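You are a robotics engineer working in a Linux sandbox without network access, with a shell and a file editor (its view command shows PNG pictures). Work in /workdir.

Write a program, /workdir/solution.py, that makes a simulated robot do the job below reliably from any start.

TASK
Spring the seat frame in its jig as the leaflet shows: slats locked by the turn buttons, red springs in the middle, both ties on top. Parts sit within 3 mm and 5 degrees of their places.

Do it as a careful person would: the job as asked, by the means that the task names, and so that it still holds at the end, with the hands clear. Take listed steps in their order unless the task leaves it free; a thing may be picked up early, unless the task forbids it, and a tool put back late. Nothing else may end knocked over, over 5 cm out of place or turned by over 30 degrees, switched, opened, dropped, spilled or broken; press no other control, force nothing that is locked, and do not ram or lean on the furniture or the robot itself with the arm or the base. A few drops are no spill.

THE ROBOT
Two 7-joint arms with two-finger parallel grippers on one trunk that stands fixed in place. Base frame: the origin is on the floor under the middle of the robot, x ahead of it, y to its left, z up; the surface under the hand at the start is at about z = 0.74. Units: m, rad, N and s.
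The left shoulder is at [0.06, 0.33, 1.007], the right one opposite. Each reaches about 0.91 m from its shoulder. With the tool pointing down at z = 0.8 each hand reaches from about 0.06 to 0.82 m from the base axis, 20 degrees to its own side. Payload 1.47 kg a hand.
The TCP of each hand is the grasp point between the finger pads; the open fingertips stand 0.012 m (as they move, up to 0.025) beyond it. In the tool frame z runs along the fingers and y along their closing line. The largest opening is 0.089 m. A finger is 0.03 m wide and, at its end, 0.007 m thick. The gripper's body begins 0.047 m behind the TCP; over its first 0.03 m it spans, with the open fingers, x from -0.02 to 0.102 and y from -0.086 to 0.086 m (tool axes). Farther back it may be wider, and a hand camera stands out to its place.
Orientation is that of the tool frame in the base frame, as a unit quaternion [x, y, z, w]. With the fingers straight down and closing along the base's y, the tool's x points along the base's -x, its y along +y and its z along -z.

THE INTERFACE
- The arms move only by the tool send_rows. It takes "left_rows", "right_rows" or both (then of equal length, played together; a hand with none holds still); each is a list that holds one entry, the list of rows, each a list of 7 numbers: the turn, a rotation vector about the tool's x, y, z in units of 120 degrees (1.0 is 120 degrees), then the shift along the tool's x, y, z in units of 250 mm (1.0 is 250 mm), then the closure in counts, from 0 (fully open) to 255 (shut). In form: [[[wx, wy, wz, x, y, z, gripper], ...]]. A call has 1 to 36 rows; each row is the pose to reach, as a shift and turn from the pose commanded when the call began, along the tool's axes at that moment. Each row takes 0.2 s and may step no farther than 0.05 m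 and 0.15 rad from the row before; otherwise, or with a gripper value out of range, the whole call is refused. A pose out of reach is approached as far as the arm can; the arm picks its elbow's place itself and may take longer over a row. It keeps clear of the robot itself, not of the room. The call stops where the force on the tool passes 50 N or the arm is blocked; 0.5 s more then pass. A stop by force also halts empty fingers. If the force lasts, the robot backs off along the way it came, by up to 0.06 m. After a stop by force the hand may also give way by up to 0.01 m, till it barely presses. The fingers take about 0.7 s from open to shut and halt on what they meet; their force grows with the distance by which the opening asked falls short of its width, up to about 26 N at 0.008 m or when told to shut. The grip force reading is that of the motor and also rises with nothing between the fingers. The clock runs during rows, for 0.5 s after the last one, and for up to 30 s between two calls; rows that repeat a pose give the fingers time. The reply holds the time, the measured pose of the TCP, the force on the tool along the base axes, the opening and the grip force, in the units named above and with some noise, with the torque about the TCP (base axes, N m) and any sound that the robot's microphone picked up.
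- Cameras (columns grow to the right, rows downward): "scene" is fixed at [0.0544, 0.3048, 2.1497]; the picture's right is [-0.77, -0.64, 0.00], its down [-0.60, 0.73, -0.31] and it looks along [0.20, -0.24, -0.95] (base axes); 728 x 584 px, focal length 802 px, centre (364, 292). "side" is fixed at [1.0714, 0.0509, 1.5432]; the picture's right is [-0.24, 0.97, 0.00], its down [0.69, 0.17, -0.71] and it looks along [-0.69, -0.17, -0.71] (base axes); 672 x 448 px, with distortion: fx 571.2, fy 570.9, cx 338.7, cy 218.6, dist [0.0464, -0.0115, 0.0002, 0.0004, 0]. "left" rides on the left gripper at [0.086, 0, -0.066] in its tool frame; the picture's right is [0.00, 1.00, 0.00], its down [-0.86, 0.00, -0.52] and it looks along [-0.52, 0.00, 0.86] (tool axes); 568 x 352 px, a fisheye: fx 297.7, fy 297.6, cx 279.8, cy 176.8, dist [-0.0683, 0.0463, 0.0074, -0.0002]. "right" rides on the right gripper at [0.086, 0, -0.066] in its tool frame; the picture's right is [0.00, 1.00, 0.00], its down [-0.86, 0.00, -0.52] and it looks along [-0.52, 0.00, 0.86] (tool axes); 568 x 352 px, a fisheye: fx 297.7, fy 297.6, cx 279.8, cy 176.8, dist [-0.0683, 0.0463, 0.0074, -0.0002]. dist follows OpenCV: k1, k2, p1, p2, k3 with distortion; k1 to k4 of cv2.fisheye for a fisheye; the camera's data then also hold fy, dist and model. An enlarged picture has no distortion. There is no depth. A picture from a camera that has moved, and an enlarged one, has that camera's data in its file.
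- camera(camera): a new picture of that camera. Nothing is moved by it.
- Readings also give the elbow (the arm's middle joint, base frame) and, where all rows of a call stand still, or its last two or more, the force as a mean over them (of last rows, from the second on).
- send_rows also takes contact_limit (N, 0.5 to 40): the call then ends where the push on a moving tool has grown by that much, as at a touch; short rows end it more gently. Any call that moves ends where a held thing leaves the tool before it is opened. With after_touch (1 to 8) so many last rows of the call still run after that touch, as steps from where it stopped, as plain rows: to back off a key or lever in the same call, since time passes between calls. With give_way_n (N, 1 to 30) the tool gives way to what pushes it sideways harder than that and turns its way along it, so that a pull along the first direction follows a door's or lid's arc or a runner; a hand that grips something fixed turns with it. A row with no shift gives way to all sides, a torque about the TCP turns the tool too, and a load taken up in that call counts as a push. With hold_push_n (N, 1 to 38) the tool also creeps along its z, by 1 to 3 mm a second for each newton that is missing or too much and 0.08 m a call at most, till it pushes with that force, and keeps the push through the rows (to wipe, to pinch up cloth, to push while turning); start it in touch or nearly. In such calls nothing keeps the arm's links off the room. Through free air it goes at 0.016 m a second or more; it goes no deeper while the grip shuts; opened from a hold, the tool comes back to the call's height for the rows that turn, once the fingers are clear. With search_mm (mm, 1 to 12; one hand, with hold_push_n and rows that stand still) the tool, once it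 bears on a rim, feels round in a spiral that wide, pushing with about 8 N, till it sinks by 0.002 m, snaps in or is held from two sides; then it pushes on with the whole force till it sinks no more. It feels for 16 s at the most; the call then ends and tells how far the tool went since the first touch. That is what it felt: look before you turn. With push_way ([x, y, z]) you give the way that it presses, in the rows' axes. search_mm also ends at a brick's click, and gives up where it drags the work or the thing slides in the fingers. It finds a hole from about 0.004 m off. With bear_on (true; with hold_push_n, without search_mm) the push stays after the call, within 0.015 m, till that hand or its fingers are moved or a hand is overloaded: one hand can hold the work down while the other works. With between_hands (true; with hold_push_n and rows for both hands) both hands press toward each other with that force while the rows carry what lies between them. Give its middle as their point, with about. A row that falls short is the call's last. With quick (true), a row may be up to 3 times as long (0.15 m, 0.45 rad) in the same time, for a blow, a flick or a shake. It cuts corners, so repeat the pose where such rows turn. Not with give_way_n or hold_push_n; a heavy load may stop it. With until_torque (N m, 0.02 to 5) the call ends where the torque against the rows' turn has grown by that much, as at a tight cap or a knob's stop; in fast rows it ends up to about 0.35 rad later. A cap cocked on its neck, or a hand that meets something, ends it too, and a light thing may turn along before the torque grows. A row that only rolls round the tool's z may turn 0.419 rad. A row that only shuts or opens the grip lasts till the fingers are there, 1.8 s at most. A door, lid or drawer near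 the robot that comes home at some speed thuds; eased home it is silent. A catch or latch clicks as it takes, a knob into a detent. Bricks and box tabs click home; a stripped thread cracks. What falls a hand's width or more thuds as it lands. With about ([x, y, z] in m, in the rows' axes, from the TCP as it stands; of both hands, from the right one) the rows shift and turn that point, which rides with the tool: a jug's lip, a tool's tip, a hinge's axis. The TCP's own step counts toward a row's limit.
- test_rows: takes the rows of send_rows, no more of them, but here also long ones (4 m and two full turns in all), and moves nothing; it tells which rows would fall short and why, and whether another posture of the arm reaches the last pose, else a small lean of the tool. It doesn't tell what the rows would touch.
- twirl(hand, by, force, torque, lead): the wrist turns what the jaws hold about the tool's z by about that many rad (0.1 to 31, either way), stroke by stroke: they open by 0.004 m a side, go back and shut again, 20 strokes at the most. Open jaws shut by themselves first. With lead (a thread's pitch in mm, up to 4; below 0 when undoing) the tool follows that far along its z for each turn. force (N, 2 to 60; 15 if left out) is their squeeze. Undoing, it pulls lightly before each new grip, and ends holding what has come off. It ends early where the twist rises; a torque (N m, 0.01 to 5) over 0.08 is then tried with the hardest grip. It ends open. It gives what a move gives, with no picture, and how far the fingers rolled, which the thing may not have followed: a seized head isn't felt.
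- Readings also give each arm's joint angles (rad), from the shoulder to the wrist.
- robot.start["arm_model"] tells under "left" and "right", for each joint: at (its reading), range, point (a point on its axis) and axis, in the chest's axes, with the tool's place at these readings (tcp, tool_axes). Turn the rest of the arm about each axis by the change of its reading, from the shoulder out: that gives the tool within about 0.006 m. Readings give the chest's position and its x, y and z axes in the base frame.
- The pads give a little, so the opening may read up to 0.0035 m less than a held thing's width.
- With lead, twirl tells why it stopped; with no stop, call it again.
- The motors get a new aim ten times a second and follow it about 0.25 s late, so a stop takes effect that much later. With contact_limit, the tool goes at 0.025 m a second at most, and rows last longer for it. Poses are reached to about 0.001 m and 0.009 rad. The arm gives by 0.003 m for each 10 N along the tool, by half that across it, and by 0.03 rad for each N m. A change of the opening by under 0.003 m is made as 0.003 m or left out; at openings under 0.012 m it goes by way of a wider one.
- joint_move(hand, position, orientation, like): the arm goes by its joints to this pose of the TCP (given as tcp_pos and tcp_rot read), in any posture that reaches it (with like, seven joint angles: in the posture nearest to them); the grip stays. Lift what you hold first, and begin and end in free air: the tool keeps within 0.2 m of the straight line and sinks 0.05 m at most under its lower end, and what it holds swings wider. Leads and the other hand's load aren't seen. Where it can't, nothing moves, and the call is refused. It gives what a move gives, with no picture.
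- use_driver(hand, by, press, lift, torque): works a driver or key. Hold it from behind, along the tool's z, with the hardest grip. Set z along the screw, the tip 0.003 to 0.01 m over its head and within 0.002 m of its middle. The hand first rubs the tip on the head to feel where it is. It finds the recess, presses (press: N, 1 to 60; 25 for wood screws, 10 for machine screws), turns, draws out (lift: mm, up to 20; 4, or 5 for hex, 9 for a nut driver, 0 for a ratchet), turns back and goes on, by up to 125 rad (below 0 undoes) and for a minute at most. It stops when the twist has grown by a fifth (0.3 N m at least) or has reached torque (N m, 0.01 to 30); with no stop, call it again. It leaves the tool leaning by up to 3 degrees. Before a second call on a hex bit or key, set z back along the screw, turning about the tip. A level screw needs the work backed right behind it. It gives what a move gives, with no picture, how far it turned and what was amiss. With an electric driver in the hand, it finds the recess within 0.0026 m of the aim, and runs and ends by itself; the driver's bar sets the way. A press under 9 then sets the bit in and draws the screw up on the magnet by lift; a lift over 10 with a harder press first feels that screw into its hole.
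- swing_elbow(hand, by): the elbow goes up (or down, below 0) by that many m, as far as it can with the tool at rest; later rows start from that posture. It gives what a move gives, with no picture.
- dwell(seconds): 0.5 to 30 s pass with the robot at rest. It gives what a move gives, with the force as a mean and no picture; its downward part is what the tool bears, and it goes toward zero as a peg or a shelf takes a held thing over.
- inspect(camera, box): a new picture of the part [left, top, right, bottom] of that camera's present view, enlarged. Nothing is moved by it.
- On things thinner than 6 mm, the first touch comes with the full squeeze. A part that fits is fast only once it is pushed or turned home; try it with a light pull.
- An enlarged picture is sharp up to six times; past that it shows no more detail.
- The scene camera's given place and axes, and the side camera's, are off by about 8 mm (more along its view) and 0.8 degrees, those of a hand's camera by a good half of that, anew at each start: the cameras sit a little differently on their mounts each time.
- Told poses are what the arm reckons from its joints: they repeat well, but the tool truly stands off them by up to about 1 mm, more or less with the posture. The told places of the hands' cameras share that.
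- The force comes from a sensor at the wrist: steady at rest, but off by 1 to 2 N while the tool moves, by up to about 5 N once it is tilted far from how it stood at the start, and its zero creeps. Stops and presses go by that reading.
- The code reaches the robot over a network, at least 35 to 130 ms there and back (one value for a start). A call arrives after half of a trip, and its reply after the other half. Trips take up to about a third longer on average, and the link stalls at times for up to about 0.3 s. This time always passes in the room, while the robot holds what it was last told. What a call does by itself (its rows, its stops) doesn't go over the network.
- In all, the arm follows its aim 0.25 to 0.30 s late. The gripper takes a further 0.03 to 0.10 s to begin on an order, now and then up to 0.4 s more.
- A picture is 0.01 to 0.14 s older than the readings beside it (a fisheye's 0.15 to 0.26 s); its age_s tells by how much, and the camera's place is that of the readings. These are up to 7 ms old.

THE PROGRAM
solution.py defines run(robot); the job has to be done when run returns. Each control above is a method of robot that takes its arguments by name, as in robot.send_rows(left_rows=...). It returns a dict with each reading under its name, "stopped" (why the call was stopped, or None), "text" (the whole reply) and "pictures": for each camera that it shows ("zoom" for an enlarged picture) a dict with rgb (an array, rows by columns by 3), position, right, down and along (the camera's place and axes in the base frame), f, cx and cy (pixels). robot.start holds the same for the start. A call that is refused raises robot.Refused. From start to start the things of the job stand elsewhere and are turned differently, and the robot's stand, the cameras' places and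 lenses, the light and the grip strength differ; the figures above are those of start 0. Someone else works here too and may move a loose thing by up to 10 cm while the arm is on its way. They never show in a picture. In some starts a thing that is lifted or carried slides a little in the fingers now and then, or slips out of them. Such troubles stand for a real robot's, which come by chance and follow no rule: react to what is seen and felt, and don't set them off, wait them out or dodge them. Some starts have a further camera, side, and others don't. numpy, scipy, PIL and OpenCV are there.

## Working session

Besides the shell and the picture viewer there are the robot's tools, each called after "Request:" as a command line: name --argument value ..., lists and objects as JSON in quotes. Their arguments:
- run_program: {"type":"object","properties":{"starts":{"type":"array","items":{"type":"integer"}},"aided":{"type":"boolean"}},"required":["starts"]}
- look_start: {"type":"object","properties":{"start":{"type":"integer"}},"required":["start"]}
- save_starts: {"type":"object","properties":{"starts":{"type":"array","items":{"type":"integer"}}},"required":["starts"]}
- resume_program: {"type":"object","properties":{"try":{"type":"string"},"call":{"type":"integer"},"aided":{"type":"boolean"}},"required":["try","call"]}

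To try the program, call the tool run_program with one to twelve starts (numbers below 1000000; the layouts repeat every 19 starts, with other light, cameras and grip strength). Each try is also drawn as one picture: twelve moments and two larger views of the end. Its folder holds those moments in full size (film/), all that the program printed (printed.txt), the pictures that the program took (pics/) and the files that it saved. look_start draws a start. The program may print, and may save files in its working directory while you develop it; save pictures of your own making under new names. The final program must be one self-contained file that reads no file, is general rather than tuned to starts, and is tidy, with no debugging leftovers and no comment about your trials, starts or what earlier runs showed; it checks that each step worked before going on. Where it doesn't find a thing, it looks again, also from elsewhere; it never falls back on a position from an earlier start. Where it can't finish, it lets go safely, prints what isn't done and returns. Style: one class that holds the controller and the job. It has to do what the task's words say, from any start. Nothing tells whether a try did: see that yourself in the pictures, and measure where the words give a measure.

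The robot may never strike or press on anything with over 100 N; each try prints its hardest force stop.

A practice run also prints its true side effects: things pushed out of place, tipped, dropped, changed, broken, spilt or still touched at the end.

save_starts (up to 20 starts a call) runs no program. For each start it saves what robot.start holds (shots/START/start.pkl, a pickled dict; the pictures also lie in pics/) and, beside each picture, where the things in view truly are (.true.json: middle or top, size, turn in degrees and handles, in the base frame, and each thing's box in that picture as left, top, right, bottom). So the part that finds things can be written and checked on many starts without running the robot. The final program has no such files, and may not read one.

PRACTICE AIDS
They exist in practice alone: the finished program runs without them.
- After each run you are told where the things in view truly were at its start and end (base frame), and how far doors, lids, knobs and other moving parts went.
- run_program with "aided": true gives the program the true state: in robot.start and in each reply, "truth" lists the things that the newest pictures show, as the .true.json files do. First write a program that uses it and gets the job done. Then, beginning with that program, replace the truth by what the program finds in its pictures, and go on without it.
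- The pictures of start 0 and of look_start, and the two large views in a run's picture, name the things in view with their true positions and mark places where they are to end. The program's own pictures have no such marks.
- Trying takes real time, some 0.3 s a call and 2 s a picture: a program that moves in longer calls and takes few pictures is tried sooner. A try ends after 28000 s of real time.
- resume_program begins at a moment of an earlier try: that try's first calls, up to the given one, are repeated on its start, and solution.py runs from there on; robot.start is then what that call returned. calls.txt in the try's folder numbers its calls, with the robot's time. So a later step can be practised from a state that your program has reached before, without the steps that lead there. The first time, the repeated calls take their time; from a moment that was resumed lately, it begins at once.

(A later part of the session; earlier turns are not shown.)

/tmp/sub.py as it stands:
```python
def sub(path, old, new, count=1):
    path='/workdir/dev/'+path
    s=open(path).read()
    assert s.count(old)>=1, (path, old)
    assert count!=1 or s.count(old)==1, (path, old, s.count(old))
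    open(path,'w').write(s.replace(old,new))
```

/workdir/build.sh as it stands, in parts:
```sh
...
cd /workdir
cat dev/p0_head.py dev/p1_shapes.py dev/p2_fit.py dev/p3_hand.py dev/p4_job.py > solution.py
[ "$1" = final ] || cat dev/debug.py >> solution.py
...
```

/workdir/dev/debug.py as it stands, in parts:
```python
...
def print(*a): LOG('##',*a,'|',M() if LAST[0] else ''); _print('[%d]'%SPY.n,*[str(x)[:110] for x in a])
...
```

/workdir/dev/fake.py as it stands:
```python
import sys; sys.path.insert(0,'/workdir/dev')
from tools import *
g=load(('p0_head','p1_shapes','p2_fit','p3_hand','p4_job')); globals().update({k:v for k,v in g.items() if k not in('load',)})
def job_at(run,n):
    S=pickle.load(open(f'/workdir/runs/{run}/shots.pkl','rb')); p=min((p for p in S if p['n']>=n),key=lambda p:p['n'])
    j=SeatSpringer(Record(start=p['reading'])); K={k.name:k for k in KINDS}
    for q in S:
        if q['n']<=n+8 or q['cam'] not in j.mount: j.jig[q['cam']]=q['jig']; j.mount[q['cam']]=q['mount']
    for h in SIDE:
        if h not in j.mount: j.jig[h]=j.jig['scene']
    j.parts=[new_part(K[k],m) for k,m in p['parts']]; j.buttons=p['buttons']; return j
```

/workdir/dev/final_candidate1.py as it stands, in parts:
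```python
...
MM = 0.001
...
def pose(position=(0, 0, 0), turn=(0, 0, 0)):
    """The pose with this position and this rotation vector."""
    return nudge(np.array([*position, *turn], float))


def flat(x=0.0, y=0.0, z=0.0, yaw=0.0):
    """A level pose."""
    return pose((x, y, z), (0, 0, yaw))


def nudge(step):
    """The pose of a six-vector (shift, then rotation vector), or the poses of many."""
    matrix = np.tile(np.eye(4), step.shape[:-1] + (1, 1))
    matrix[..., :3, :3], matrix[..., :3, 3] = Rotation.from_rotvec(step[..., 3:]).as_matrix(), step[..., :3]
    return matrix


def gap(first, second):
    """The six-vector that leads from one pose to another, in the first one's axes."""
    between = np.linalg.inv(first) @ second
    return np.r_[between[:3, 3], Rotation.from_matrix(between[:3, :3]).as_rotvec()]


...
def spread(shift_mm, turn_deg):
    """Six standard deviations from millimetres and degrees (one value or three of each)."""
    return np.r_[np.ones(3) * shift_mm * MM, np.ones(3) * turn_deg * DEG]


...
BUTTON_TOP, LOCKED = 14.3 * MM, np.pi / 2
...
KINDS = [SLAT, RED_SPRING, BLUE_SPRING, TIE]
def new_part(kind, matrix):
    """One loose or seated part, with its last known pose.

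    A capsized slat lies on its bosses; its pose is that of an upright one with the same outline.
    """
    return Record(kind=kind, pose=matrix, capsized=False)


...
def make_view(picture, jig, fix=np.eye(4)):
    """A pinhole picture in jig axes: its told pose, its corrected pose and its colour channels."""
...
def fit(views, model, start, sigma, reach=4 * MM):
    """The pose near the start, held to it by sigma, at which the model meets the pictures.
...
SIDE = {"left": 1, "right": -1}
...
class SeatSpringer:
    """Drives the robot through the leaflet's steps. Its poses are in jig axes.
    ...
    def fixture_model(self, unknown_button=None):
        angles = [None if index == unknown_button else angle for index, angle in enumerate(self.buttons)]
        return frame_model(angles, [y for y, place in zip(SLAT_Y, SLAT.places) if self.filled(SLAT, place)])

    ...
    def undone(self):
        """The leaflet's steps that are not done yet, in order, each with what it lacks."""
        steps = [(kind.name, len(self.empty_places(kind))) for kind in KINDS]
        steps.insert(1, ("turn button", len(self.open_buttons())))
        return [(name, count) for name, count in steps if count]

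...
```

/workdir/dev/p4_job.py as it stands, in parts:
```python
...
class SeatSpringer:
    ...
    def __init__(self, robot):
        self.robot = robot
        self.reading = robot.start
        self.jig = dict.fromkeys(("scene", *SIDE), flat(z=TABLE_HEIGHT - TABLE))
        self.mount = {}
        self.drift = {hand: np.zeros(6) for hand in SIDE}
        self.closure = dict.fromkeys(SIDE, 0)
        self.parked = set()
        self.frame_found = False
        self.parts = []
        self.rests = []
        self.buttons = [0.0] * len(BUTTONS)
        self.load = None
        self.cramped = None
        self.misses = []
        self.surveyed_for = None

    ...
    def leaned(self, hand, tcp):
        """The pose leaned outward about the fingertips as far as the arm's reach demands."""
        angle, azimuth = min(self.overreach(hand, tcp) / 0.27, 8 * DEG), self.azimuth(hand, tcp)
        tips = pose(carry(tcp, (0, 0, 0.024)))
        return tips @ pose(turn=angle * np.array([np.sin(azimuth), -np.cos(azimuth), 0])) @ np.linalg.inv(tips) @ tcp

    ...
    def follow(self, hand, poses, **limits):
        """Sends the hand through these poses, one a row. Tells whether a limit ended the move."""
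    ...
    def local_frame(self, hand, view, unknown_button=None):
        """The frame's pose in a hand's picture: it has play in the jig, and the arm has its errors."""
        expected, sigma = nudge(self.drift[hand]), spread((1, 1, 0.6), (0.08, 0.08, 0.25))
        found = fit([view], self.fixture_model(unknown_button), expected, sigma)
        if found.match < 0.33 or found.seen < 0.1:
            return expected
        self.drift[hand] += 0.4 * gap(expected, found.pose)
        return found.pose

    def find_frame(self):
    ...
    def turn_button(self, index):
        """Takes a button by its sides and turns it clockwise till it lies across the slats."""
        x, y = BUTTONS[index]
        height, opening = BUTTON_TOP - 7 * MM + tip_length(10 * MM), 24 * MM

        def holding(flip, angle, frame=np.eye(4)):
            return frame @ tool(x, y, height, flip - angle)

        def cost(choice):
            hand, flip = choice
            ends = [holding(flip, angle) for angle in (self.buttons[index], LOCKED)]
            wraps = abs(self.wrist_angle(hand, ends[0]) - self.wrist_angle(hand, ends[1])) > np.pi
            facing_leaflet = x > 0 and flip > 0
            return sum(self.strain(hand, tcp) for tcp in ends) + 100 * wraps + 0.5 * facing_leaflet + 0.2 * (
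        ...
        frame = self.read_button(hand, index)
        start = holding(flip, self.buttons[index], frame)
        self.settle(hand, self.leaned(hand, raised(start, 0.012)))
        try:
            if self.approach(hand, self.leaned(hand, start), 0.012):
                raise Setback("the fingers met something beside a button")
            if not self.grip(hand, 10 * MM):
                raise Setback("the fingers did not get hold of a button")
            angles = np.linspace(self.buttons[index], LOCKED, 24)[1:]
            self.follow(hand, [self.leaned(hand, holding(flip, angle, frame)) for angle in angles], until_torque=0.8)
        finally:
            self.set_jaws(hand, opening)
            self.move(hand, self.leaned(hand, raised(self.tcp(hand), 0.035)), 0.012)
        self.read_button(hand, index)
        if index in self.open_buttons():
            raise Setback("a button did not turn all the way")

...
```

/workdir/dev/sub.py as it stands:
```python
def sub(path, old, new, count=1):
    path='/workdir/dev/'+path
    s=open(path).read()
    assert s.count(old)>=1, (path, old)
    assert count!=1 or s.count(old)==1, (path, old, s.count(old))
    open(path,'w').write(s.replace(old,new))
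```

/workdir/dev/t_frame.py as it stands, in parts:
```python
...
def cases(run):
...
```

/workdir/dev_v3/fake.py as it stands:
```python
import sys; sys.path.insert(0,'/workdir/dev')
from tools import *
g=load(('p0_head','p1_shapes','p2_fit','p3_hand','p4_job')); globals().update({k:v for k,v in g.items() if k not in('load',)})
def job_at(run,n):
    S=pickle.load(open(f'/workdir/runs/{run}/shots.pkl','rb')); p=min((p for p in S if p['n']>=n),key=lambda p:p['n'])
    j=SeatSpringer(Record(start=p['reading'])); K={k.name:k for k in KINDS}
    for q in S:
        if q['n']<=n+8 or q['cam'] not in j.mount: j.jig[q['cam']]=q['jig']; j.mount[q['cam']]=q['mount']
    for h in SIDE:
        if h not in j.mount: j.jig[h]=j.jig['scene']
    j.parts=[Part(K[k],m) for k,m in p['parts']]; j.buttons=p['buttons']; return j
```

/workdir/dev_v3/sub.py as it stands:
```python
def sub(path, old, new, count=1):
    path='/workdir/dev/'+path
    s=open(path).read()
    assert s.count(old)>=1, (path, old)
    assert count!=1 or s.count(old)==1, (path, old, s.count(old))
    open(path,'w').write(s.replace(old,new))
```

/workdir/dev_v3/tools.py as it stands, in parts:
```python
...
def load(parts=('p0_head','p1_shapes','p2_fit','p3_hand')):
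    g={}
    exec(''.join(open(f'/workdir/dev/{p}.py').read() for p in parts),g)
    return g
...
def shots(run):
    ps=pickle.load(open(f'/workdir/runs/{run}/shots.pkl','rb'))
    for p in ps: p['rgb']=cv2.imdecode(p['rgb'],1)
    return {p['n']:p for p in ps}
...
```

```bash
cd /workdir && cat > dev/t_drift.py <<'EOF'
import sys; sys.path.insert(0,'/workdir/dev')
from fake import *
K={k.name:k for k in KINDS}
def V(x): return '['+' '.join('%4.1f'%(v*1e3) for v in x)+']'
for run in sys.argv[1:]:
    S=[p for p in pickle.load(open(f'/workdir/runs/{run}/shots.pkl','rb')) if p['cam']=='scene']
    groups=[]
    for p in S:
        if groups and p['n']==groups[-1][-1]['n']+1: groups[-1].append(p)
        else: groups.append([p])
    jig=S[-1]['jig']; out=[]; last=None
    for g in groups[1:]:
        p=g[0]; j=SeatSpringer(Record(start=p['reading'])); j.parts=[new_part(K[k],m) for k,m in p['parts']]; j.buttons=list(p['buttons'])
        state=sum(c for _,c in j.undone())
        if state==last or state not in(18,14,10,6,2,0): continue
        last=state
        views=[make_view({**q,'rgb':cv2.imdecode(q['rgb'],1)},jig) for q in g[1:3]]
        f=fit(views,j.fixture_model(),np.eye(4),spread((2,2,0.01),(0.001,0.001,0.5)),3*MM)
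        d=gap(np.eye(4),f.pose); out.append('%d:%s'%(state,V(d[[0,1,5]])))
    print(run,' '.join(out))
EOF
python3 dev/t_drift.py 036_start47 036_start41 033_start21 033_start22 033_start23 033_start29 033_start35 033_start37 026_start0 026_start10 026_start16 026_start7 025_start13 025_start17 014_start0 014_start10 014_start11 014_start12 2>&1 | tail -20; grep -n "ROOT\|def sub" -A8 dev/sub.py
```

```text
036_start47 18:[-0.0 -0.0 -0.1] 14:[ 0.1 -0.0 -0.7] 10:[-0.2 -1.3 -3.3] 6:[-0.1 -1.3 -3.0] 2:[-0.1 -1.3 -3.1] 0:[-0.3 -1.3 -3.1]
036_start41 18:[-0.0 -0.0  0.3] 14:[ 0.1 -0.0  0.0] 10:[-0.1  0.5  3.6] 6:[-0.1  0.5  3.4] 2:[-0.1  0.5  3.4] 0:[-0.2  0.6  3.0]
033_start21 18:[-0.1 -0.1 -0.3] 14:[ 0.2 -0.3 -0.6] 10:[ 0.3 -0.2  3.3] 6:[ 0.3 -0.2  3.2]
033_start22 18:[ 0.0  0.0 -0.3] 14:[-0.0 -0.8 -1.9] 10:[-0.3 -0.3 -6.8] 6:[-0.4 -0.3 -7.0] 2:[-0.4 -0.3 -6.9] 0:[-0.5 -0.3 -7.1]
033_start23 18:[ 0.0 -0.1 -0.3] 14:[-0.1 -0.1 -0.3] 10:[-0.1 -0.8 -2.0] 6:[-0.1 -0.8 -2.0] 2:[-0.1 -0.8 -2.0] 0:[-0.1 -0.8 -1.9]
033_start29 18:[-0.0  0.0  0.4] 14:[ 0.2  0.1 -0.2] 10:[-0.6  0.9 -4.5] 6:[-0.6  0.9 -4.7] 2:[-0.6  0.9 -4.6] 0:[-0.8  0.9 -4.2]
033_start35 18:[-0.1 -0.2  0.1] 14:[-0.8 -0.6 -2.6] 10:[-0.4 -0.5 -4.3] 6:[-0.6  0.3 -3.1] 2:[-0.6  0.3 -3.1] 0:[-0.9  0.3 -2.4]
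033_start37 18:[-0.0 -0.1 -0.0] 14:[-0.0 -0.2 -0.2] 10:[ 0.4 -1.2 -0.5] 6:[ 0.3 -0.0 -1.2] 2:[ 0.2 -0.0 -1.7] 0:[ 0.1 -0.0 -1.3]
026_start0 18:[ 0.0  0.0  0.1] 14:[ 0.1  0.0  0.6] 10:[ 0.2 -0.7 -2.4] 6:[ 0.2 -0.7 -2.3] 2:[ 0.2 -0.6 -2.3] 0:[-0.0 -0.6 -1.9]
026_start10 18:[-0.0  0.0  0.2] 14:[ 1.1  0.0  1.6] 10:[ 0.6 -0.1 -1.0] 6:[ 0.6 -0.1 -1.3] 2:[ 0.3 -0.2 -2.3] 0:[ 0.1 -0.1 -1.2]
026_start16 18:[-0.0 -0.1 -0.1] 14:[ 0.0 -0.0  0.1] 10:[-0.6 -0.7 -4.3] 6:[-0.7 -0.8 -4.3] 2:[-0.6 -0.8 -4.1] 0:[-0.8 -0.8 -4.2]
026_start7 18:[-0.0  0.0 -0.2] 14:[ 0.2  0.0 -0.5] 10:[-0.0 -0.3 -4.6] 6:[-0.3 -0.1 -2.9] 2:[-0.4 -0.1 -2.5] 0:[-0.4 -0.0 -2.8]
025_start13 18:[-0.0 -0.1 -0.1] 14:[ 0.4 -0.0 -1.5] 10:[ 0.8  1.4  2.5] 6:[ 0.8  1.4  2.8] 2:[ 0.8  1.4  2.4] 0:[ 0.4  1.5  2.6]
025_start17 18:[ 0.1 -0.0 -0.2] 14:[ 0.5  0.5 -3.6] 10:[ 0.7  0.5 -5.5] 6:[ 0.7  0.5 -5.6] 2:[ 0.8  0.5 -5.6] 0:[ 0.8  0.5 -5.5]
014_start0 18:[ 0.0  0.0  0.2] 14:[ 0.2 -0.1  1.3] 10:[ 0.1 -1.0 -3.1] 6:[ 0.1 -1.0 -3.0] 2:[ 0.1 -1.0 -2.9] 0:[-0.2 -1.0 -2.7]
014_start10 18:[-0.0  0.0  0.3] 14:[ 0.1 -0.0  0.6] 10:[-0.1 -0.4  0.2] 6:[-0.1 -0.4  0.0] 2:[-0.1 -0.4 -0.0] 0:[-0.3 -0.4  0.5]
014_start11 18:[ 0.0 -0.1 -0.2] 14:[-0.1 -0.1 -0.3] 10:[-0.3 -0.6 -3.1] 6:[-0.3 -0.6 -3.3] 2:[-0.2 -0.6 -3.3] 0:[-0.1 -0.6 -2.8]
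014_start12 18:[-0.0  0.0  0.1] 14:[ 0.3 -0.6  0.4] 10:[ 1.1  1.7 -0.9] 6:[ 1.2  1.7 -1.0] 2:[ 1.2  1.7 -0.9] 0:[ 0.9  1.7  0.3]
1:def sub(path, old, new, count=1):
2-    path='/workdir/dev/'+path
3-    s=open(path).read()
4-    assert s.count(old)>=1, (path, old)
5-    assert count!=1 or s.count(old)==1, (path, old, s.count(old))
6-    open(path,'w').write(s.replace(old,new))
```

```bash
cd /workdir && mkdir -p dev_v4 && cp dev/p*.py dev/debug.py dev_v4/ && python3 - <<'EOF'
import sys; sys.path.insert(0,'/workdir/dev')
from sub import sub
sub('p4_job.py','''        self.drift = {hand: np.zeros(6) for hand in SIDE}
''','''        self.drift = {posture: np.zeros(6) for posture in product(SIDE, (False, True))}
''')
sub('p4_job.py','''        """The frame's pose in a hand's picture: it has play in the jig, and the arm has its errors."""
        expected, sigma = nudge(self.drift[hand]), spread((1, 1, 0.6), (0.08, 0.08, 0.25))
        found = fit([view], self.fixture_model(unknown_button), expected, sigma)
        if found.match < 0.33 or found.seen < 0.1:
            return expected
        self.drift[hand] += 0.4 * gap(expected, found.pose)
        return found.pose
''','''        """The frame's pose in a hand's picture.

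        The frame has play in the jig, and the arm's errors differ with the way its shoulder is turned.
        """
        posture, tilts = (hand, self.reading[f"{hand}_joint angles"][1] > 0), (0.08, 0.08, 0.25)
        model, expected = self.fixture_model(unknown_button), nudge(self.drift[posture])
        near, gain = fit([view], model, expected, spread((1, 1, 0.6), tilts)), 0.4
        shifted = [fit([view], model, expected @ pose(shift), spread(3, tilts), 3 * MM)
                   for shift in product((-3 * MM, 3 * MM), repeat=3)]
        found = max(shifted, key=lambda other: other.match)
        found, gain = (found, 1.0) if found.match > near.match + 0.12 and found.seen > 0.15 else (near, 0.4)
        if found.match < 0.33 or found.seen < 0.1:
            return expected
        self.drift[posture] += gain * gap(expected, found.pose)
        return found.pose
''')
sub('p4_job.py','''        near, gain = fit([view], model, expected, spread((1, 1, 0.6), tilts)), 0.4
        shifted = [fit([view], model, expected @ pose(shift), spread(3, tilts), 3 * MM)
                   for shift in product((-3 * MM, 3 * MM), repeat=3)]
        found = max(shifted, key=lambda other: other.match)
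        found, gain = (found, 1.0) if found.match > near.match + 0.12 and found.seen > 0.15 else (near, 0.4)
''','''        near = fit([view], model, expected, spread((1, 1, 0.6), tilts))
        far = max((fit([view], model, expected @ pose(shift), spread(3, tilts), 3 * MM)
                   for shift in product((-3 * MM, 3 * MM), repeat=3)), key=lambda found: found.match)
        found, gain = (far, 1.0) if far.match > near.match + 0.12 and far.seen > 0.15 else (near, 0.4)
''')
sub('p4_job.py','''        """Takes a button by its sides and turns it clockwise till it lies across the slats."""
''','''        """Takes a button by its sides and turns it clockwise till it lies across the slats.

        The turn also eases the frame toward the middle of its play in the jig.
        """
''')
sub('p4_job.py','''            angles = np.linspace(self.buttons[index], LOCKED, 24)[1:]
            self.follow(hand, [self.leaned(hand, holding(flip, angle, frame)) for angle in angles], until_torque=0.8)
''','''            angles = np.linspace(self.buttons[index], LOCKED, 24)
            shifts = np.linspace(0, np.clip(((x, y) - start[:2, 3]) / 2, -0.7 * MM, 0.7 * MM), 24)
            turn = [self.leaned(hand, holding(flip, angle, flat(*shift) @ frame))
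                    for angle, shift in zip(angles, shifts)]
            self.follow(hand, turn[1:], until_torque=0.8)
''')
EOF
./build.sh && cat > dev/t_frame4.py <<'EOF'
import sys; sys.path.insert(0,'/workdir/dev')
from t_frame import *
for run in sys.argv[1:]:
    drift=None; print(run)
    for n,h,v,j,ub,logged,j2,p in cases(run):
        if drift is not None: j.drift=drift
        f=j.local_frame(h,v,ub); drift=j.drift; d=gap(np.eye(4),f)
        if np.linalg.norm(d[:3]-logged[:3])>0.9*MM: print('  ',n,h[0],'+' if j2>0 else '.',V(logged[:3]),'->',V(d))
EOF
(OMP_NUM_THREADS=1 python3 dev/t_frame4.py 036_start47 036_start41 033_start21 033_start22 033_start23 033_start29 > /tmp/f1.txt &  OMP_NUM_THREADS=1 python3 dev/t_frame4.py 033_start35 033_start37 026_start0 026_start10 026_start16 026_start7 025_start13 025_start17 > /tmp/f2.txt; wait); cat /tmp/f1.txt /tmp/f2.txt
```

```text
036_start47
   111 l . [ 0.4 -0.5 -0.1] -> [-0.6 -1.1 -1.3 -1.0  0.5 -1.5]
   119 l . [-0.2 -1.0 -0.5] -> [-0.3 -0.5 -1.4 -1.3  0.7 -1.0]
   175 l + [ 0.3 -0.3 -0.2] -> [-0.9  2.6 -5.7  0.3 -0.2  1.0]
   182 l + [ 0.0  0.3 -0.2] -> [-1.2  3.0 -5.8  0.5 -0.2  0.6]
   278 l + [-1.0 -1.1 -0.1] -> [-1.9  2.9 -5.5  0.6  0.1  1.7]
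   285 l + [-1.0 -1.1 -0.1] -> [-1.7  2.6 -5.6  0.5  0.0  0.8]
   300 l + [-1.1  0.2 -0.5] -> [-1.2  2.3 -5.4  0.7  0.0 -0.4]
   307 l + [-1.2  0.4 -0.4] -> [-1.6  1.7 -3.3  0.4  0.2 -1.5]
   405 l + [-1.3 -0.9 -0.1] -> [-1.2  2.2 -3.9  0.5  0.1 -2.9]
   412 l + [-1.5 -0.5 -0.4] -> [-1.1  2.2 -3.4  0.5  0.3 -3.6]
036_start41
033_start21
033_start22
033_start23
033_start29
033_start35
033_start37
026_start0
026_start10
026_start16
026_start7
025_start13
025_start17
```

Request:
run_program --starts '[47,48,49,50,51,52]'

```text
start 47: the program ran to its end; ended at 706 s after 374 calls; force stops 0; side effects: none; picture: runs/037_start47/film.png
truly, at the start (base frame, m): steel spring slat middle [0.345, 0.035, 0.766], turned 0.0 degrees; steel spring slat middle [0.345, -0.195, 0.766], turned 0.0 degrees; steel spring slat middle [0.51, -0.305, 0.766], turned -90.0 degrees; steel spring slat middle [0.51, -0.385, 0.766], turned -90.0 degrees; blue coil spring middle [0.405, 0.145, 0.789], turned -90.0 degrees; blue coil spring middle [0.447, 0.23, 0.789], turned -50.0 degrees; red coil spring middle [0.365, 0.23, 0.789], turned -10.0 degrees; red coil spring middle [0.478, 0.145, 0.789], turned 30.0 degrees; red coil spring middle [0.551, 0.145, 0.789], turned 70.0 degrees; red coil spring middle [0.611, 0.23, 0.789], turned 110.0 degrees; blue coil spring middle [0.529, 0.23, 0.789], turned 150.0 degrees; blue coil spring middle [0.624, 0.145, 0.789], turned -170.0 degrees; spring tie middle [0.5, 0.316, 0.763], turned 0.0 degrees; spring tie middle [0.488, -0.541, 0.757], turned -178.0 degrees; front right turn button middle [0.424, -0.142, 0.791], turned to -0.0 degrees (shut 0.0, open 90.0); front left turn button middle [0.424, -0.018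, 0.791], turned to -0.0 degrees (shut 0.0, open 90.0)
truly, at the end (base frame, m): steel spring slat middle [0.515, 0.012, 0.788], turned 90.0 degrees; steel spring slat middle [0.514, -0.05, 0.788], turned 90.0 degrees; steel spring slat middle [0.515, -0.112, 0.788], turned -90.0 degrees; steel spring slat middle [0.515, -0.174, 0.788], turned -90.0 degrees; blue coil spring middle [0.557, -0.174, 0.823], turned -148.0 degrees; blue coil spring middle [0.472, 0.012, 0.823], turned -49.0 degrees; red coil spring middle [0.472, -0.05, 0.823], turned -16.0 degrees; red coil spring middle [0.472, -0.111, 0.823], turned 25.0 degrees; red coil spring middle [0.556, -0.112, 0.823], turned 67.0 degrees; red coil spring middle [0.556, -0.05, 0.823], turned 65.0 degrees; blue coil spring middle [0.557, 0.012, 0.823], turned 158.0 degrees; blue coil spring middle [0.472, -0.174, 0.823], turned -115.0 degrees; spring tie middle [0.557, -0.08, 0.862], turned -90.0 degrees; spring tie middle [0.473, -0.081, 0.862], turned -90.0 degrees; yellow air stapler magazine slide middle [0.365, 0.818, 0.762], slid to 0.0 (shut 0.0, open 0.11)
truly, parts that move: front right turn button turns from 0 (shut) to 90 (open) degrees: -0 at the start, -0 to 90 on the way, 90 at the end; front left turn button turns from 0 (shut) to 90 (open) degrees: -0 at the start, -0 to 90 on the way, 90 at the end; yellow air stapler magazine slide slides from 0 (shut) to 110 (open) mm: 0 at the start, 0 to 0 on the way, 0 at the end; back right turn button turns from 0 (shut) to 90 (open) degrees: -0 at the start, -0 to 90 on the way, 90 at the end; back left turn button turns from 0 (shut) to 90 (open) degrees: 0 at the start, 0 to 90 on the way, 90 at the end
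[374] The seat frame is sprung.

start 48: the program ran to its end; ended at 657 s after 360 calls; force stops 0; side effects: none; picture: runs/037_start48/film.png
truly, at the start (base frame, m): steel spring slat middle [0.395, 0.185, 0.766], turned 0.0 degrees; steel spring slat middle [0.395, -0.045, 0.766], turned 0.0 degrees; steel spring slat middle [0.56, -0.155, 0.766], turned -90.0 degrees; steel spring slat middle [0.56, -0.235, 0.766], turned -90.0 degrees; blue coil spring middle [0.455, 0.295, 0.789], turned -90.0 degrees; blue coil spring middle [0.497, 0.38, 0.789], turned -50.0 degrees; red coil spring middle [0.415, 0.38, 0.789], turned -10.0 degrees; red coil spring middle [0.528, 0.295, 0.789], turned 30.0 degrees; red coil spring middle [0.601, 0.295, 0.789], turned 70.0 degrees; red coil spring middle [0.661, 0.38, 0.789], turned 110.0 degrees; blue coil spring middle [0.579, 0.38, 0.789], turned 150.0 degrees; blue coil spring middle [0.674, 0.295, 0.789], turned -170.0 degrees; spring tie middle [0.55, 0.466, 0.763], turned 0.0 degrees; spring tie middle [0.55, -0.32, 0.763], turned 0.0 degrees; front right turn button middle [0.474, 0.008, 0.791], turned to -0.0 degrees (shut 0.0, open 90.0); front left turn button middle [0.474, 0.132, 0.791], turned to -0.0 degrees (shut 0.0, open 90.0)
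truly, at the end (base frame, m): steel spring slat middle [0.565, 0.161, 0.788], turned 90.0 degrees; steel spring slat middle [0.565, 0.099, 0.788], turned 90.0 degrees; steel spring slat middle [0.565, 0.038, 0.788], turned -90.0 degrees; steel spring slat middle [0.565, -0.024, 0.788], turned -90.0 degrees; blue coil spring middle [0.523, -0.024, 0.823], turned -148.0 degrees; blue coil spring middle [0.524, 0.161, 0.823], turned -46.0 degrees; red coil spring middle [0.523, 0.099, 0.823], turned -13.0 degrees; red coil spring middle [0.523, 0.037, 0.823], turned 27.0 degrees; red coil spring middle [0.607, 0.037, 0.823], turned 67.0 degrees; red coil spring middle [0.606, 0.1, 0.823], turned 64.0 degrees; blue coil spring middle [0.607, 0.161, 0.823], turned 139.0 degrees; blue coil spring middle [0.607, -0.025, 0.823], turned -167.0 degrees; spring tie middle [0.523, 0.068, 0.862], turned 90.0 degrees; spring tie middle [0.607, 0.068, 0.862], turned 90.0 degrees
truly, parts that move: front right turn button turns from 0 (shut) to 90 (open) degrees: -0 at the start, -0 to 89.8 on the way, 89.8 at the end; front left turn button turns from 0 (shut) to 90 (open) degrees: -0 at the start, -0 to 89.8 on the way, 89.8 at the end; back left turn button turns from 0 (shut) to 90 (open) degrees: -0 at the start, -0 to 89.5 on the way, 89.5 at the end; back right turn button turns from 0 (shut) to 90 (open) degrees: 0 at the start, 0 to 89.8 on the way, 89.8 at the end
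[360] The seat frame is sprung.

start 49: the program ran to its end; ended at 704 s after 370 calls; force stops 0; side effects: none; picture: runs/037_start49/film.png
truly, at the start (base frame, m): steel spring slat middle [0.395, 0.035, 0.766], turned 0.0 degrees; steel spring slat middle [0.395, -0.195, 0.766], turned 0.0 degrees; steel spring slat middle [0.56, -0.305, 0.766], turned -90.0 degrees; steel spring slat middle [0.56, -0.385, 0.766], turned -90.0 degrees; blue coil spring middle [0.455, 0.145, 0.789], turned -90.0 degrees; blue coil spring middle [0.497, 0.23, 0.789], turned -50.0 degrees; red coil spring middle [0.415, 0.23, 0.789], turned -10.0 degrees; red coil spring middle [0.528, 0.145, 0.789], turned 30.0 degrees; red coil spring middle [0.601, 0.145, 0.789], turned 70.0 degrees; red coil spring middle [0.661, 0.23, 0.789], turned 110.0 degrees; blue coil spring middle [0.579, 0.23, 0.789], turned 150.0 degrees; blue coil spring middle [0.674, 0.145, 0.789], turned -170.0 degrees; spring tie middle [0.55, 0.316, 0.763], turned 0.0 degrees; spring tie middle [0.52, -0.475, 0.763], turned 173.0 degrees; front right turn button middle [0.474, -0.142, 0.791], turned to 0.0 degrees (shut 0.0, open 90.0); front left turn button middle [0.474, -0.018, 0.791], turned to 0.0 degrees (shut 0.0, open 90.0)
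truly, at the end (base frame, m): steel spring slat middle [0.566, 0.012, 0.788], turned 90.0 degrees; steel spring slat middle [0.565, -0.05, 0.788], turned 90.0 degrees; steel spring slat middle [0.565, -0.112, 0.788], turned -90.0 degrees; steel spring slat middle [0.564, -0.174, 0.788], turned -90.0 degrees; blue coil spring middle [0.607, -0.174, 0.823], turned -148.0 degrees; blue coil spring middle [0.523, 0.012, 0.823], turned -56.0 degrees; red coil spring middle [0.523, -0.05, 0.823], turned -2.0 degrees; red coil spring middle [0.607, -0.112, 0.823], turned 26.0 degrees; red coil spring middle [0.523, -0.112, 0.823], turned 68.0 degrees; red coil spring middle [0.607, -0.051, 0.823], turned 168.0 degrees; blue coil spring middle [0.607, 0.012, 0.823], turned -154.0 degrees; blue coil spring middle [0.522, -0.173, 0.823], turned -112.0 degrees; spring tie middle [0.607, -0.081, 0.862], turned -91.0 degrees; spring tie middle [0.522, -0.081, 0.862], turned 90.0 degrees; yellow air stapler hose coupler middle [0.306, 0.882, 0.762], turned -82.0 degrees; yellow air stapler magazine slide middle [0.414, 0.818, 0.762], slid to 0.0 (shut 0.0, open 0.11)
truly, parts that move: front right turn button turns from 0 (shut) to 90 (open) degrees: 0 at the start, 0 to 89.4 on the way, 89.4 at the end; front left turn button turns from 0 (shut) to 90 (open) degrees: 0 at the start, 0 to 89.3 on the way, 89.3 at the end; yellow air stapler magazine slide slides from 0 (shut) to 110 (open) mm: 0 at the start, 0 to 0 on the way, 0 at the end; back left turn button turns from 0 (shut) to 90 (open) degrees: 0 at the start, 0 to 89.3 on the way, 89.3 at the end; back right turn button turns from 0 (shut) to 90 (open) degrees: 0 at the start, 0 to 89.6 on the way, 89.6 at the end
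[370] The seat frame is sprung.

start 50: the program ran to its end; ended at 704 s after 368 calls; force stops 0; side effects: none; picture: runs/037_start50/film.png
truly, at the start (base frame, m): steel spring slat middle [0.395, 0.085, 0.766], turned 0.0 degrees; steel spring slat middle [0.395, -0.145, 0.766], turned 0.0 degrees; steel spring slat middle [0.56, -0.255, 0.766], turned -90.0 degrees; steel spring slat middle [0.56, -0.335, 0.766], turned -90.0 degrees; blue coil spring middle [0.455, 0.195, 0.789], turned -90.0 degrees; blue coil spring middle [0.497, 0.28, 0.789], turned -50.0 degrees; red coil spring middle [0.415, 0.28, 0.789], turned -10.0 degrees; red coil spring middle [0.528, 0.195, 0.789], turned 30.0 degrees; red coil spring middle [0.601, 0.195, 0.789], turned 70.0 degrees; red coil spring middle [0.661, 0.28, 0.789], turned 110.0 degrees; blue coil spring middle [0.579, 0.28, 0.789], turned 150.0 degrees; blue coil spring middle [0.674, 0.195, 0.789], turned -170.0 degrees; spring tie middle [0.55, 0.366, 0.763], turned 0.0 degrees; spring tie middle [0.55, -0.42, 0.763], turned 0.0 degrees; front right turn button middle [0.474, -0.092, 0.791], turned to -0.0 degrees (shut 0.0, open 90.0); front left turn button middle [0.474, 0.032, 0.791], turned to -0.0 degrees (shut 0.0, open 90.0)
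truly, at the end (base frame, m): steel spring slat middle [0.565, 0.062, 0.788], turned -90.0 degrees; steel spring slat middle [0.565, 0.0, 0.788], turned -90.0 degrees; steel spring slat middle [0.565, -0.062, 0.788], turned -90.0 degrees; steel spring slat middle [0.564, -0.124, 0.788], turned -90.0 degrees; blue coil spring middle [0.607, -0.124, 0.823], turned -148.0 degrees; blue coil spring middle [0.523, 0.062, 0.823], turned -57.0 degrees; red coil spring middle [0.523, 0.0, 0.823], turned -10.0 degrees; red coil spring middle [0.523, -0.062, 0.823], turned 27.0 degrees; red coil spring middle [0.607, -0.063, 0.823], turned 69.0 degrees; red coil spring middle [0.607, -0.001, 0.823], turned 166.0 degrees; blue coil spring middle [0.607, 0.062, 0.823], turned 157.0 degrees; blue coil spring middle [0.522, -0.124, 0.823], turned -111.0 degrees; spring tie middle [0.607, -0.031, 0.862], turned 90.0 degrees; spring tie middle [0.522, -0.031, 0.862], turned 90.0 degrees
truly, parts that move: front right turn button turns from 0 (shut) to 90 (open) degrees: -0 at the start, -0 to 90 on the way, 90 at the end; front left turn button turns from 0 (shut) to 90 (open) degrees: -0 at the start, -0 to 89.7 on the way, 89.6 at the end; back right turn button turns from 0 (shut) to 90 (open) degrees: -0 at the start, -0 to 90 on the way, 90 at the end; back left turn button turns from 0 (shut) to 90 (open) degrees: 0 at the start, 0 to 89.9 on the way, 89.9 at the end
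[368] The seat frame is sprung.

start 51: the program ran to its end; ended at 720 s after 367 calls; force stops 0; side effects: none; picture: runs/037_start51/film.png
truly, at the start (base frame, m): steel spring slat middle [0.395, 0.085, 0.766], turned 0.0 degrees; steel spring slat middle [0.395, -0.145, 0.766], turned 0.0 degrees; steel spring slat middle [0.56, -0.255, 0.766], turned -90.0 degrees; steel spring slat middle [0.56, -0.335, 0.766], turned -90.0 degrees; blue coil spring middle [0.455, 0.195, 0.789], turned -90.0 degrees; blue coil spring middle [0.497, 0.28, 0.789], turned -50.0 degrees; red coil spring middle [0.415, 0.28, 0.789], turned -10.0 degrees; red coil spring middle [0.528, 0.195, 0.789], turned 30.0 degrees; red coil spring middle [0.601, 0.195, 0.789], turned 70.0 degrees; red coil spring middle [0.661, 0.28, 0.789], turned 110.0 degrees; blue coil spring middle [0.579, 0.28, 0.789], turned 150.0 degrees; blue coil spring middle [0.674, 0.195, 0.789], turned -170.0 degrees; spring tie middle [0.55, 0.366, 0.763], turned 0.0 degrees; spring tie middle [0.55, -0.42, 0.763], turned 0.0 degrees; front right turn button middle [0.474, -0.092, 0.791], turned to -0.0 degrees (shut 0.0, open 90.0); front left turn button middle [0.474, 0.032, 0.791], turned to -0.0 degrees (shut 0.0, open 90.0)
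truly, at the end (base frame, m): steel spring slat middle [0.565, 0.062, 0.788], turned 90.0 degrees; steel spring slat middle [0.565, 0.0, 0.788], turned 90.0 degrees; steel spring slat middle [0.565, -0.061, 0.788], turned -90.0 degrees; steel spring slat middle [0.565, -0.123, 0.788], turned -90.0 degrees; blue coil spring middle [0.608, -0.123, 0.823], turned -149.0 degrees; blue coil spring middle [0.523, 0.063, 0.823], turned -57.0 degrees; red coil spring middle [0.523, 0.001, 0.823], turned -12.0 degrees; red coil spring middle [0.523, -0.062, 0.823], turned 27.0 degrees; red coil spring middle [0.607, -0.061, 0.823], turned 67.0 degrees; red coil spring middle [0.607, 0.0, 0.823], turned 168.0 degrees; blue coil spring middle [0.607, 0.063, 0.823], turned 95.0 degrees; blue coil spring middle [0.524, -0.124, 0.823], turned -113.0 degrees; spring tie middle [0.523, -0.031, 0.862], turned -90.0 degrees; spring tie middle [0.607, -0.03, 0.862], turned -90.0 degrees
truly, parts that move: front right turn button turns from 0 (shut) to 90 (open) degrees: -0 at the start, -0 to 90 on the way, 90 at the end; front left turn button turns from 0 (shut) to 90 (open) degrees: -0 at the start, -0 to 89.9 on the way, 89.9 at the end; back right turn button turns from 0 (shut) to 90 (open) degrees: -0 at the start, -0 to 90 on the way, 90 at the end; back left turn button turns from 0 (shut) to 90 (open) degrees: 0 at the start, 0 to 90 on the way, 90 at the end
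[367] The seat frame is sprung.

start 52: the program ran to its end; ended at 794 s after 390 calls; force stops 0; side effects: none; picture: runs/037_start52/film.png
truly, at the start (base frame, m): steel spring slat middle [0.445, 0.085, 0.766], turned 0.0 degrees; steel spring slat middle [0.445, -0.145, 0.766], turned 0.0 degrees; steel spring slat middle [0.61, -0.255, 0.766], turned -90.0 degrees; steel spring slat middle [0.61, -0.335, 0.766], turned -90.0 degrees; blue coil spring middle [0.505, 0.195, 0.789], turned -90.0 degrees; blue coil spring middle [0.547, 0.28, 0.789], turned -50.0 degrees; red coil spring middle [0.465, 0.28, 0.789], turned -10.0 degrees; red coil spring middle [0.578, 0.195, 0.789], turned 30.0 degrees; red coil spring middle [0.651, 0.195, 0.789], turned 70.0 degrees; red coil spring middle [0.711, 0.28, 0.789], turned 110.0 degrees; blue coil spring middle [0.629, 0.28, 0.789], turned 150.0 degrees; blue coil spring middle [0.724, 0.195, 0.789], turned -170.0 degrees; spring tie middle [0.6, 0.366, 0.763], turned 0.0 degrees; spring tie middle [0.581, -0.492, 0.752], turned 0.0 degrees; front right turn button middle [0.524, -0.092, 0.791], turned to 0.0 degrees (shut 0.0, open 90.0); front left turn button middle [0.524, 0.032, 0.791], turned to 0.0 degrees (shut 0.0, open 90.0)
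truly, at the end (base frame, m): steel spring slat middle [0.616, 0.064, 0.788], turned 90.0 degrees; steel spring slat middle [0.615, 0.001, 0.788], turned -90.0 degrees; steel spring slat middle [0.616, -0.06, 0.788], turned -90.0 degrees; steel spring slat middle [0.615, -0.122, 0.788], turned -90.0 degrees; blue coil spring middle [0.657, -0.122, 0.823], turned -148.0 degrees; blue coil spring middle [0.574, 0.064, 0.823], turned -47.0 degrees; red coil spring middle [0.573, 0.002, 0.823], turned -10.0 degrees; red coil spring middle [0.573, -0.061, 0.823], turned 30.0 degrees; red coil spring middle [0.657, -0.06, 0.823], turned 67.0 degrees; red coil spring middle [0.657, 0.001, 0.823], turned 168.0 degrees; blue coil spring middle [0.658, 0.065, 0.823], turned -154.0 degrees; blue coil spring middle [0.573, -0.122, 0.823], turned -112.0 degrees; spring tie middle [0.573, -0.029, 0.862], turned -90.0 degrees; spring tie middle [0.658, -0.029, 0.862], turned 90.0 degrees
truly, parts that move: front right turn button turns from 0 (shut) to 90 (open) degrees: 0 at the start, 0 to 89.4 on the way, 89.4 at the end; front left turn button turns from 0 (shut) to 90 (open) degrees: 0 at the start, 0 to 89.8 on the way, 89.8 at the end; back left turn button turns from 0 (shut) to 90 (open) degrees: 0 at the start, 0 to 89.9 on the way, 89.9 at the end; back right turn button turns from 0 (shut) to 90 (open) degrees: 0 at the start, 0 to 90 on the way, 90 at the end
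[390] The seat frame is sprung.
```

```bash
cd /workdir && python3 dev/t_drift.py 037_start47 037_start48 037_start49 037_start50 037_start51 037_start52; for s in 48 52; do echo == $s; awk '/BUTTON 0/{f=1} /survey red/{f=0} f' runs/037_start$s/log.txt | cut -c1-120; done; grep -h "cal " runs/037_start*/log.txt
```

```text
037_start47 18:[-0.0 -0.0  0.2] 14:[-0.0  0.1  0.1] 10:[ 0.1 -1.1  0.1] 6:[ 0.1 -1.1 -0.1] 2:[ 0.1 -1.1  0.2] 0:[-0.1 -1.0  0.6]
037_start48 18:[-0.1  0.0  0.1] 14:[ 0.1 -0.1  0.5] 10:[ 0.0 -1.3 -1.2] 6:[ 0.1 -1.3 -1.4] 2:[ 0.1 -1.4 -1.3] 0:[-0.1 -1.3 -0.1]
037_start49 18:[ 0.0  0.0 -0.2] 14:[ 0.1  0.3  0.3] 10:[-0.3 -0.8 -4.6] 6:[-0.2 -0.8 -4.7] 2:[-0.2 -0.8 -4.5] 0:[-0.2 -0.8 -5.0]
037_start50 18:[-0.0 -0.0 -0.4] 14:[ 0.1  0.1  0.0] 10:[-0.5 -1.1 -4.1] 6:[-0.5 -1.1 -4.1] 2:[-0.4 -1.1 -4.2] 0:[-0.5 -1.1 -4.3]
037_start51 18:[ 0.0 -0.0  0.0] 14:[ 0.3 -0.1 -0.4] 10:[ 0.4 -0.2  2.9] 6:[ 0.4 -0.2  3.2] 2:[ 0.4 -0.2  3.4] 0:[ 0.2 -0.2  3.3]
037_start52 18:[-0.0 -0.0  0.2] 14:[ 0.2 -0.0  0.1] 10:[ 0.5  1.0 -1.3] 6:[ 0.5  1.0 -1.4] 2:[ 0.4  1.0 -1.2] 0:[ 0.3  1.1 -1.4]
== 48
[112 220s] BUTTON 0
[115 228s]   frame [-0.1 0.4 0.1 0.1 -0.1 -0.4]
[115 228s]   button left 0.0 1.00 0.14 seen 1.00
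[116 230s]   settle [-0.2 -0.3 0.1 -2.0 4.0 -0.4]
[117 233s]   approach False [-0.1 -0.2 0.3 0.0 -4.0 1.6] F [0.0, 0.0, -0.2] j7 -0.019 str 0.464
[123 243s]   frame [0.3 0.1 0.1 0.2 -0.2 0.1]
[123 243s]   button left 90.0 0.90 0.85 seen 1.00
[123 243s] BUTTON 1
[126 249s]   frame [-0.3 0.0 -0.1 0.3 -0.1 -0.2]
[126 249s]   button left 0.0 1.00 0.42 seen 1.00
[127 250s]   settle [0.4 0.3 -0.7 -5.8 0.1 -0.6]
[128 253s]   approach False [-0.8 -0.6 -0.1 4.2 2.1 -0.6] F [-0.6, 0.0, 0.0] j7 0.208 str 0.531
[134 263s]   frame [-0.3 -0.3 -0.3 -0.2 -0.0 0.2]
[134 263s]   button left 90.0 0.90 0.11 seen 1.00
[134 263s] BUTTON 2
[137 269s]   frame [-0.3 -0.9 -0.3 -0.1 -0.1 1.0]
[137 269s]   button left 0.0 1.00 0.15 seen 1.00
[138 270s]   settle [-0.4 0.2 -0.3 -0.2 8.0 0.1]
[139 273s]   approach False [-0.7 -0.1 -0.0 1.8 -2.0 0.1] F [-0.1, 0.3, -0.2] j7 -0.073 str 0.633
[145 283s]   frame [-0.1 -0.6 -0.2 -0.1 -0.2 0.5]
[145 283s]   button left 90.0 0.93 0.39 seen 1.00
[145 283s] BUTTON 3
[151 301s]   frame [0.1 -1.2 -0.4 0.1 0.0 -0.2]
[151 301s]   button right 0.0 0.95 0.93 seen 1.00
[155 306s]   settle [0.5 -0.1 0.2 -4.0 -2.0 4.7]
[156 309s]   approach False [-0.5 0.6 -0.0 6.0 2.0 4.7] F [0.0, -0.2, -0.8] j7 -2.4 str 0.685
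[162 320s]   frame [-0.2 -1.2 -0.2 -0.0 0.0 -1.3]
[162 320s]   button right 90.0 0.85 0.80 seen 1.00
== 52
[116 247s] BUTTON 0
[119 255s]   frame [0.3 0.3 0.2 0.2 0.1 0.1]
[119 255s]   button left 0.0 1.00 1.00 seen 1.00
[120 257s]   settle [0.2 -0.3 -0.2 -1.8 -0.1 0.4]
[121 260s]   approach False [-0.4 -0.3 0.1 -1.8 -0.1 2.4] F [-0.5, 0.2, 0.5] j7 0.08 str 0.556
[127 271s]   frame [0.2 0.2 0.1 -0.0 -0.0 -0.6]
[127 271s]   button left 90.0 0.82 0.10 seen 1.00
[127 271s] BUTTON 1
[130 277s]   frame [-0.1 0.3 -0.1 0.2 -0.1 -0.6]
[130 277s]   button left 0.0 1.00 1.00 seen 1.00
[131 279s]   settle [0.1 -0.1 0.0 -3.8 -3.9 -0.9]
[132 282s]   approach False [-0.1 0.9 -0.2 4.2 -1.9 -0.9] F [-0.1, 0.6, 0.4] j7 0.311 str 0.629
[138 293s]   frame [-0.3 0.8 0.1 -0.3 -0.0 -1.8]
[138 293s]   button left 90.0 0.85 0.08 seen 1.00
[138 293s] BUTTON 2
[141 299s]   frame [-0.1 0.4 0.3 -0.2 -0.1 -2.0]
[141 299s]   button left 0.0 0.95 0.11 seen 1.00
[142 301s]   settle [-0.1 -0.0 -0.3 2.5 1.6 0.5]
[143 304s]   approach False [0.7 0.2 0.2 2.6 -0.9 0.5] F [-0.5, 0.5, 0.0] j7 0.166 str 0.711
[149 315s]   frame [0.7 0.8 0.4 0.1 -0.2 -2.2]
[149 315s]   button left 90.0 0.95 0.12 seen 1.00
[149 315s] BUTTON 3
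[155 334s]   frame [0.5 0.8 -0.0 0.5 0.3 -1.6]
[155 334s]   button right 0.0 0.82 0.13 seen 1.00
[158 339s]   settle [-0.1 -0.2 0.1 -0.5 -7.7 -0.0]
[159 342s]   approach False [0.2 -0.4 -0.1 -4.5 -1.7 2.0] F [0.1, 0.1, 0.1] j7 -2.585 str 0.695
[165 353s]   frame [0.4 1.3 0.7 0.1 0.4 -0.9]
[165 353s]   button right 90.0 0.90 0.85 seen 1.00
[16 29s] cal left [0.3 -1.1 1.8 -1.5 -2.3 0.0] (514.7 -83.0 782.3 y-0.3 t0.0) 0.94 0.94 seen 0.67
[31 59s] cal right [-0.7 -4.9 -1.8 -0.1 -0.2 -0.2] (513.9 -80.9 782.1 y0.0 t0.0) 0.94 0.29 seen 0.62
[16 29s] cal left [-1.8 0.9 -4.8 -2.5 -3.6 2.1] (565.3 68.4 782.0 y0.0 t0.0) 0.93 0.92 seen 0.62
[31 61s] cal right [-1.4 5.0 12.9 -5.7 3.8 1.8] (564.2 69.4 782.3 y-0.0 t0.0) 0.91 0.90 seen 0.54
[16 29s] cal left [-0.1 -2.1 4.9 5.3 -2.4 3.2] (565.6 -80.4 782.2 y0.2 t0.0) 0.95 0.95 seen 0.72
[31 59s] cal right [0.3 1.4 -0.6 5.7 3.2 -0.1] (563.8 -80.6 782.0 y-0.0 t0.0) 0.93 0.93 seen 0.76
[16 29s] cal left [-2.4 1.5 -4.4 -7.7 -3.2 -0.5] (565.7 -30.3 782.0 y0.1 t0.0) 0.93 0.93 seen 0.77
[31 59s] cal right [2.4 0.6 -9.6 0.6 6.3 1.8] (563.9 -31.4 782.0 y-0.1 t0.0) 0.95 0.95 seen 0.73
[16 31s] cal left [-4.2 -2.8 -5.5 12.1 -4.3 -6.2] (564.6 -30.8 781.9 y-0.0 t0.0) 0.96 0.96 seen 0.68
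[31 64s] cal right [0.5 -2.2 -6.4 2.5 5.6 -0.6] (564.0 -30.5 782.0 y-0.3 t0.0) 0.91 0.91 seen 0.66
[16 30s] cal left [-0.8 -5.3 7.9 -0.6 5.3 2.0] (614.2 -30.0 782.2 y0.1 t0.0) 0.95 0.95 seen 0.78
[31 65s] cal right [1.5 2.0 -6.9 2.9 -2.6 0.7] (616.0 -30.3 782.0 y0.1 t0.0) 0.93 0.93 seen 0.72
```

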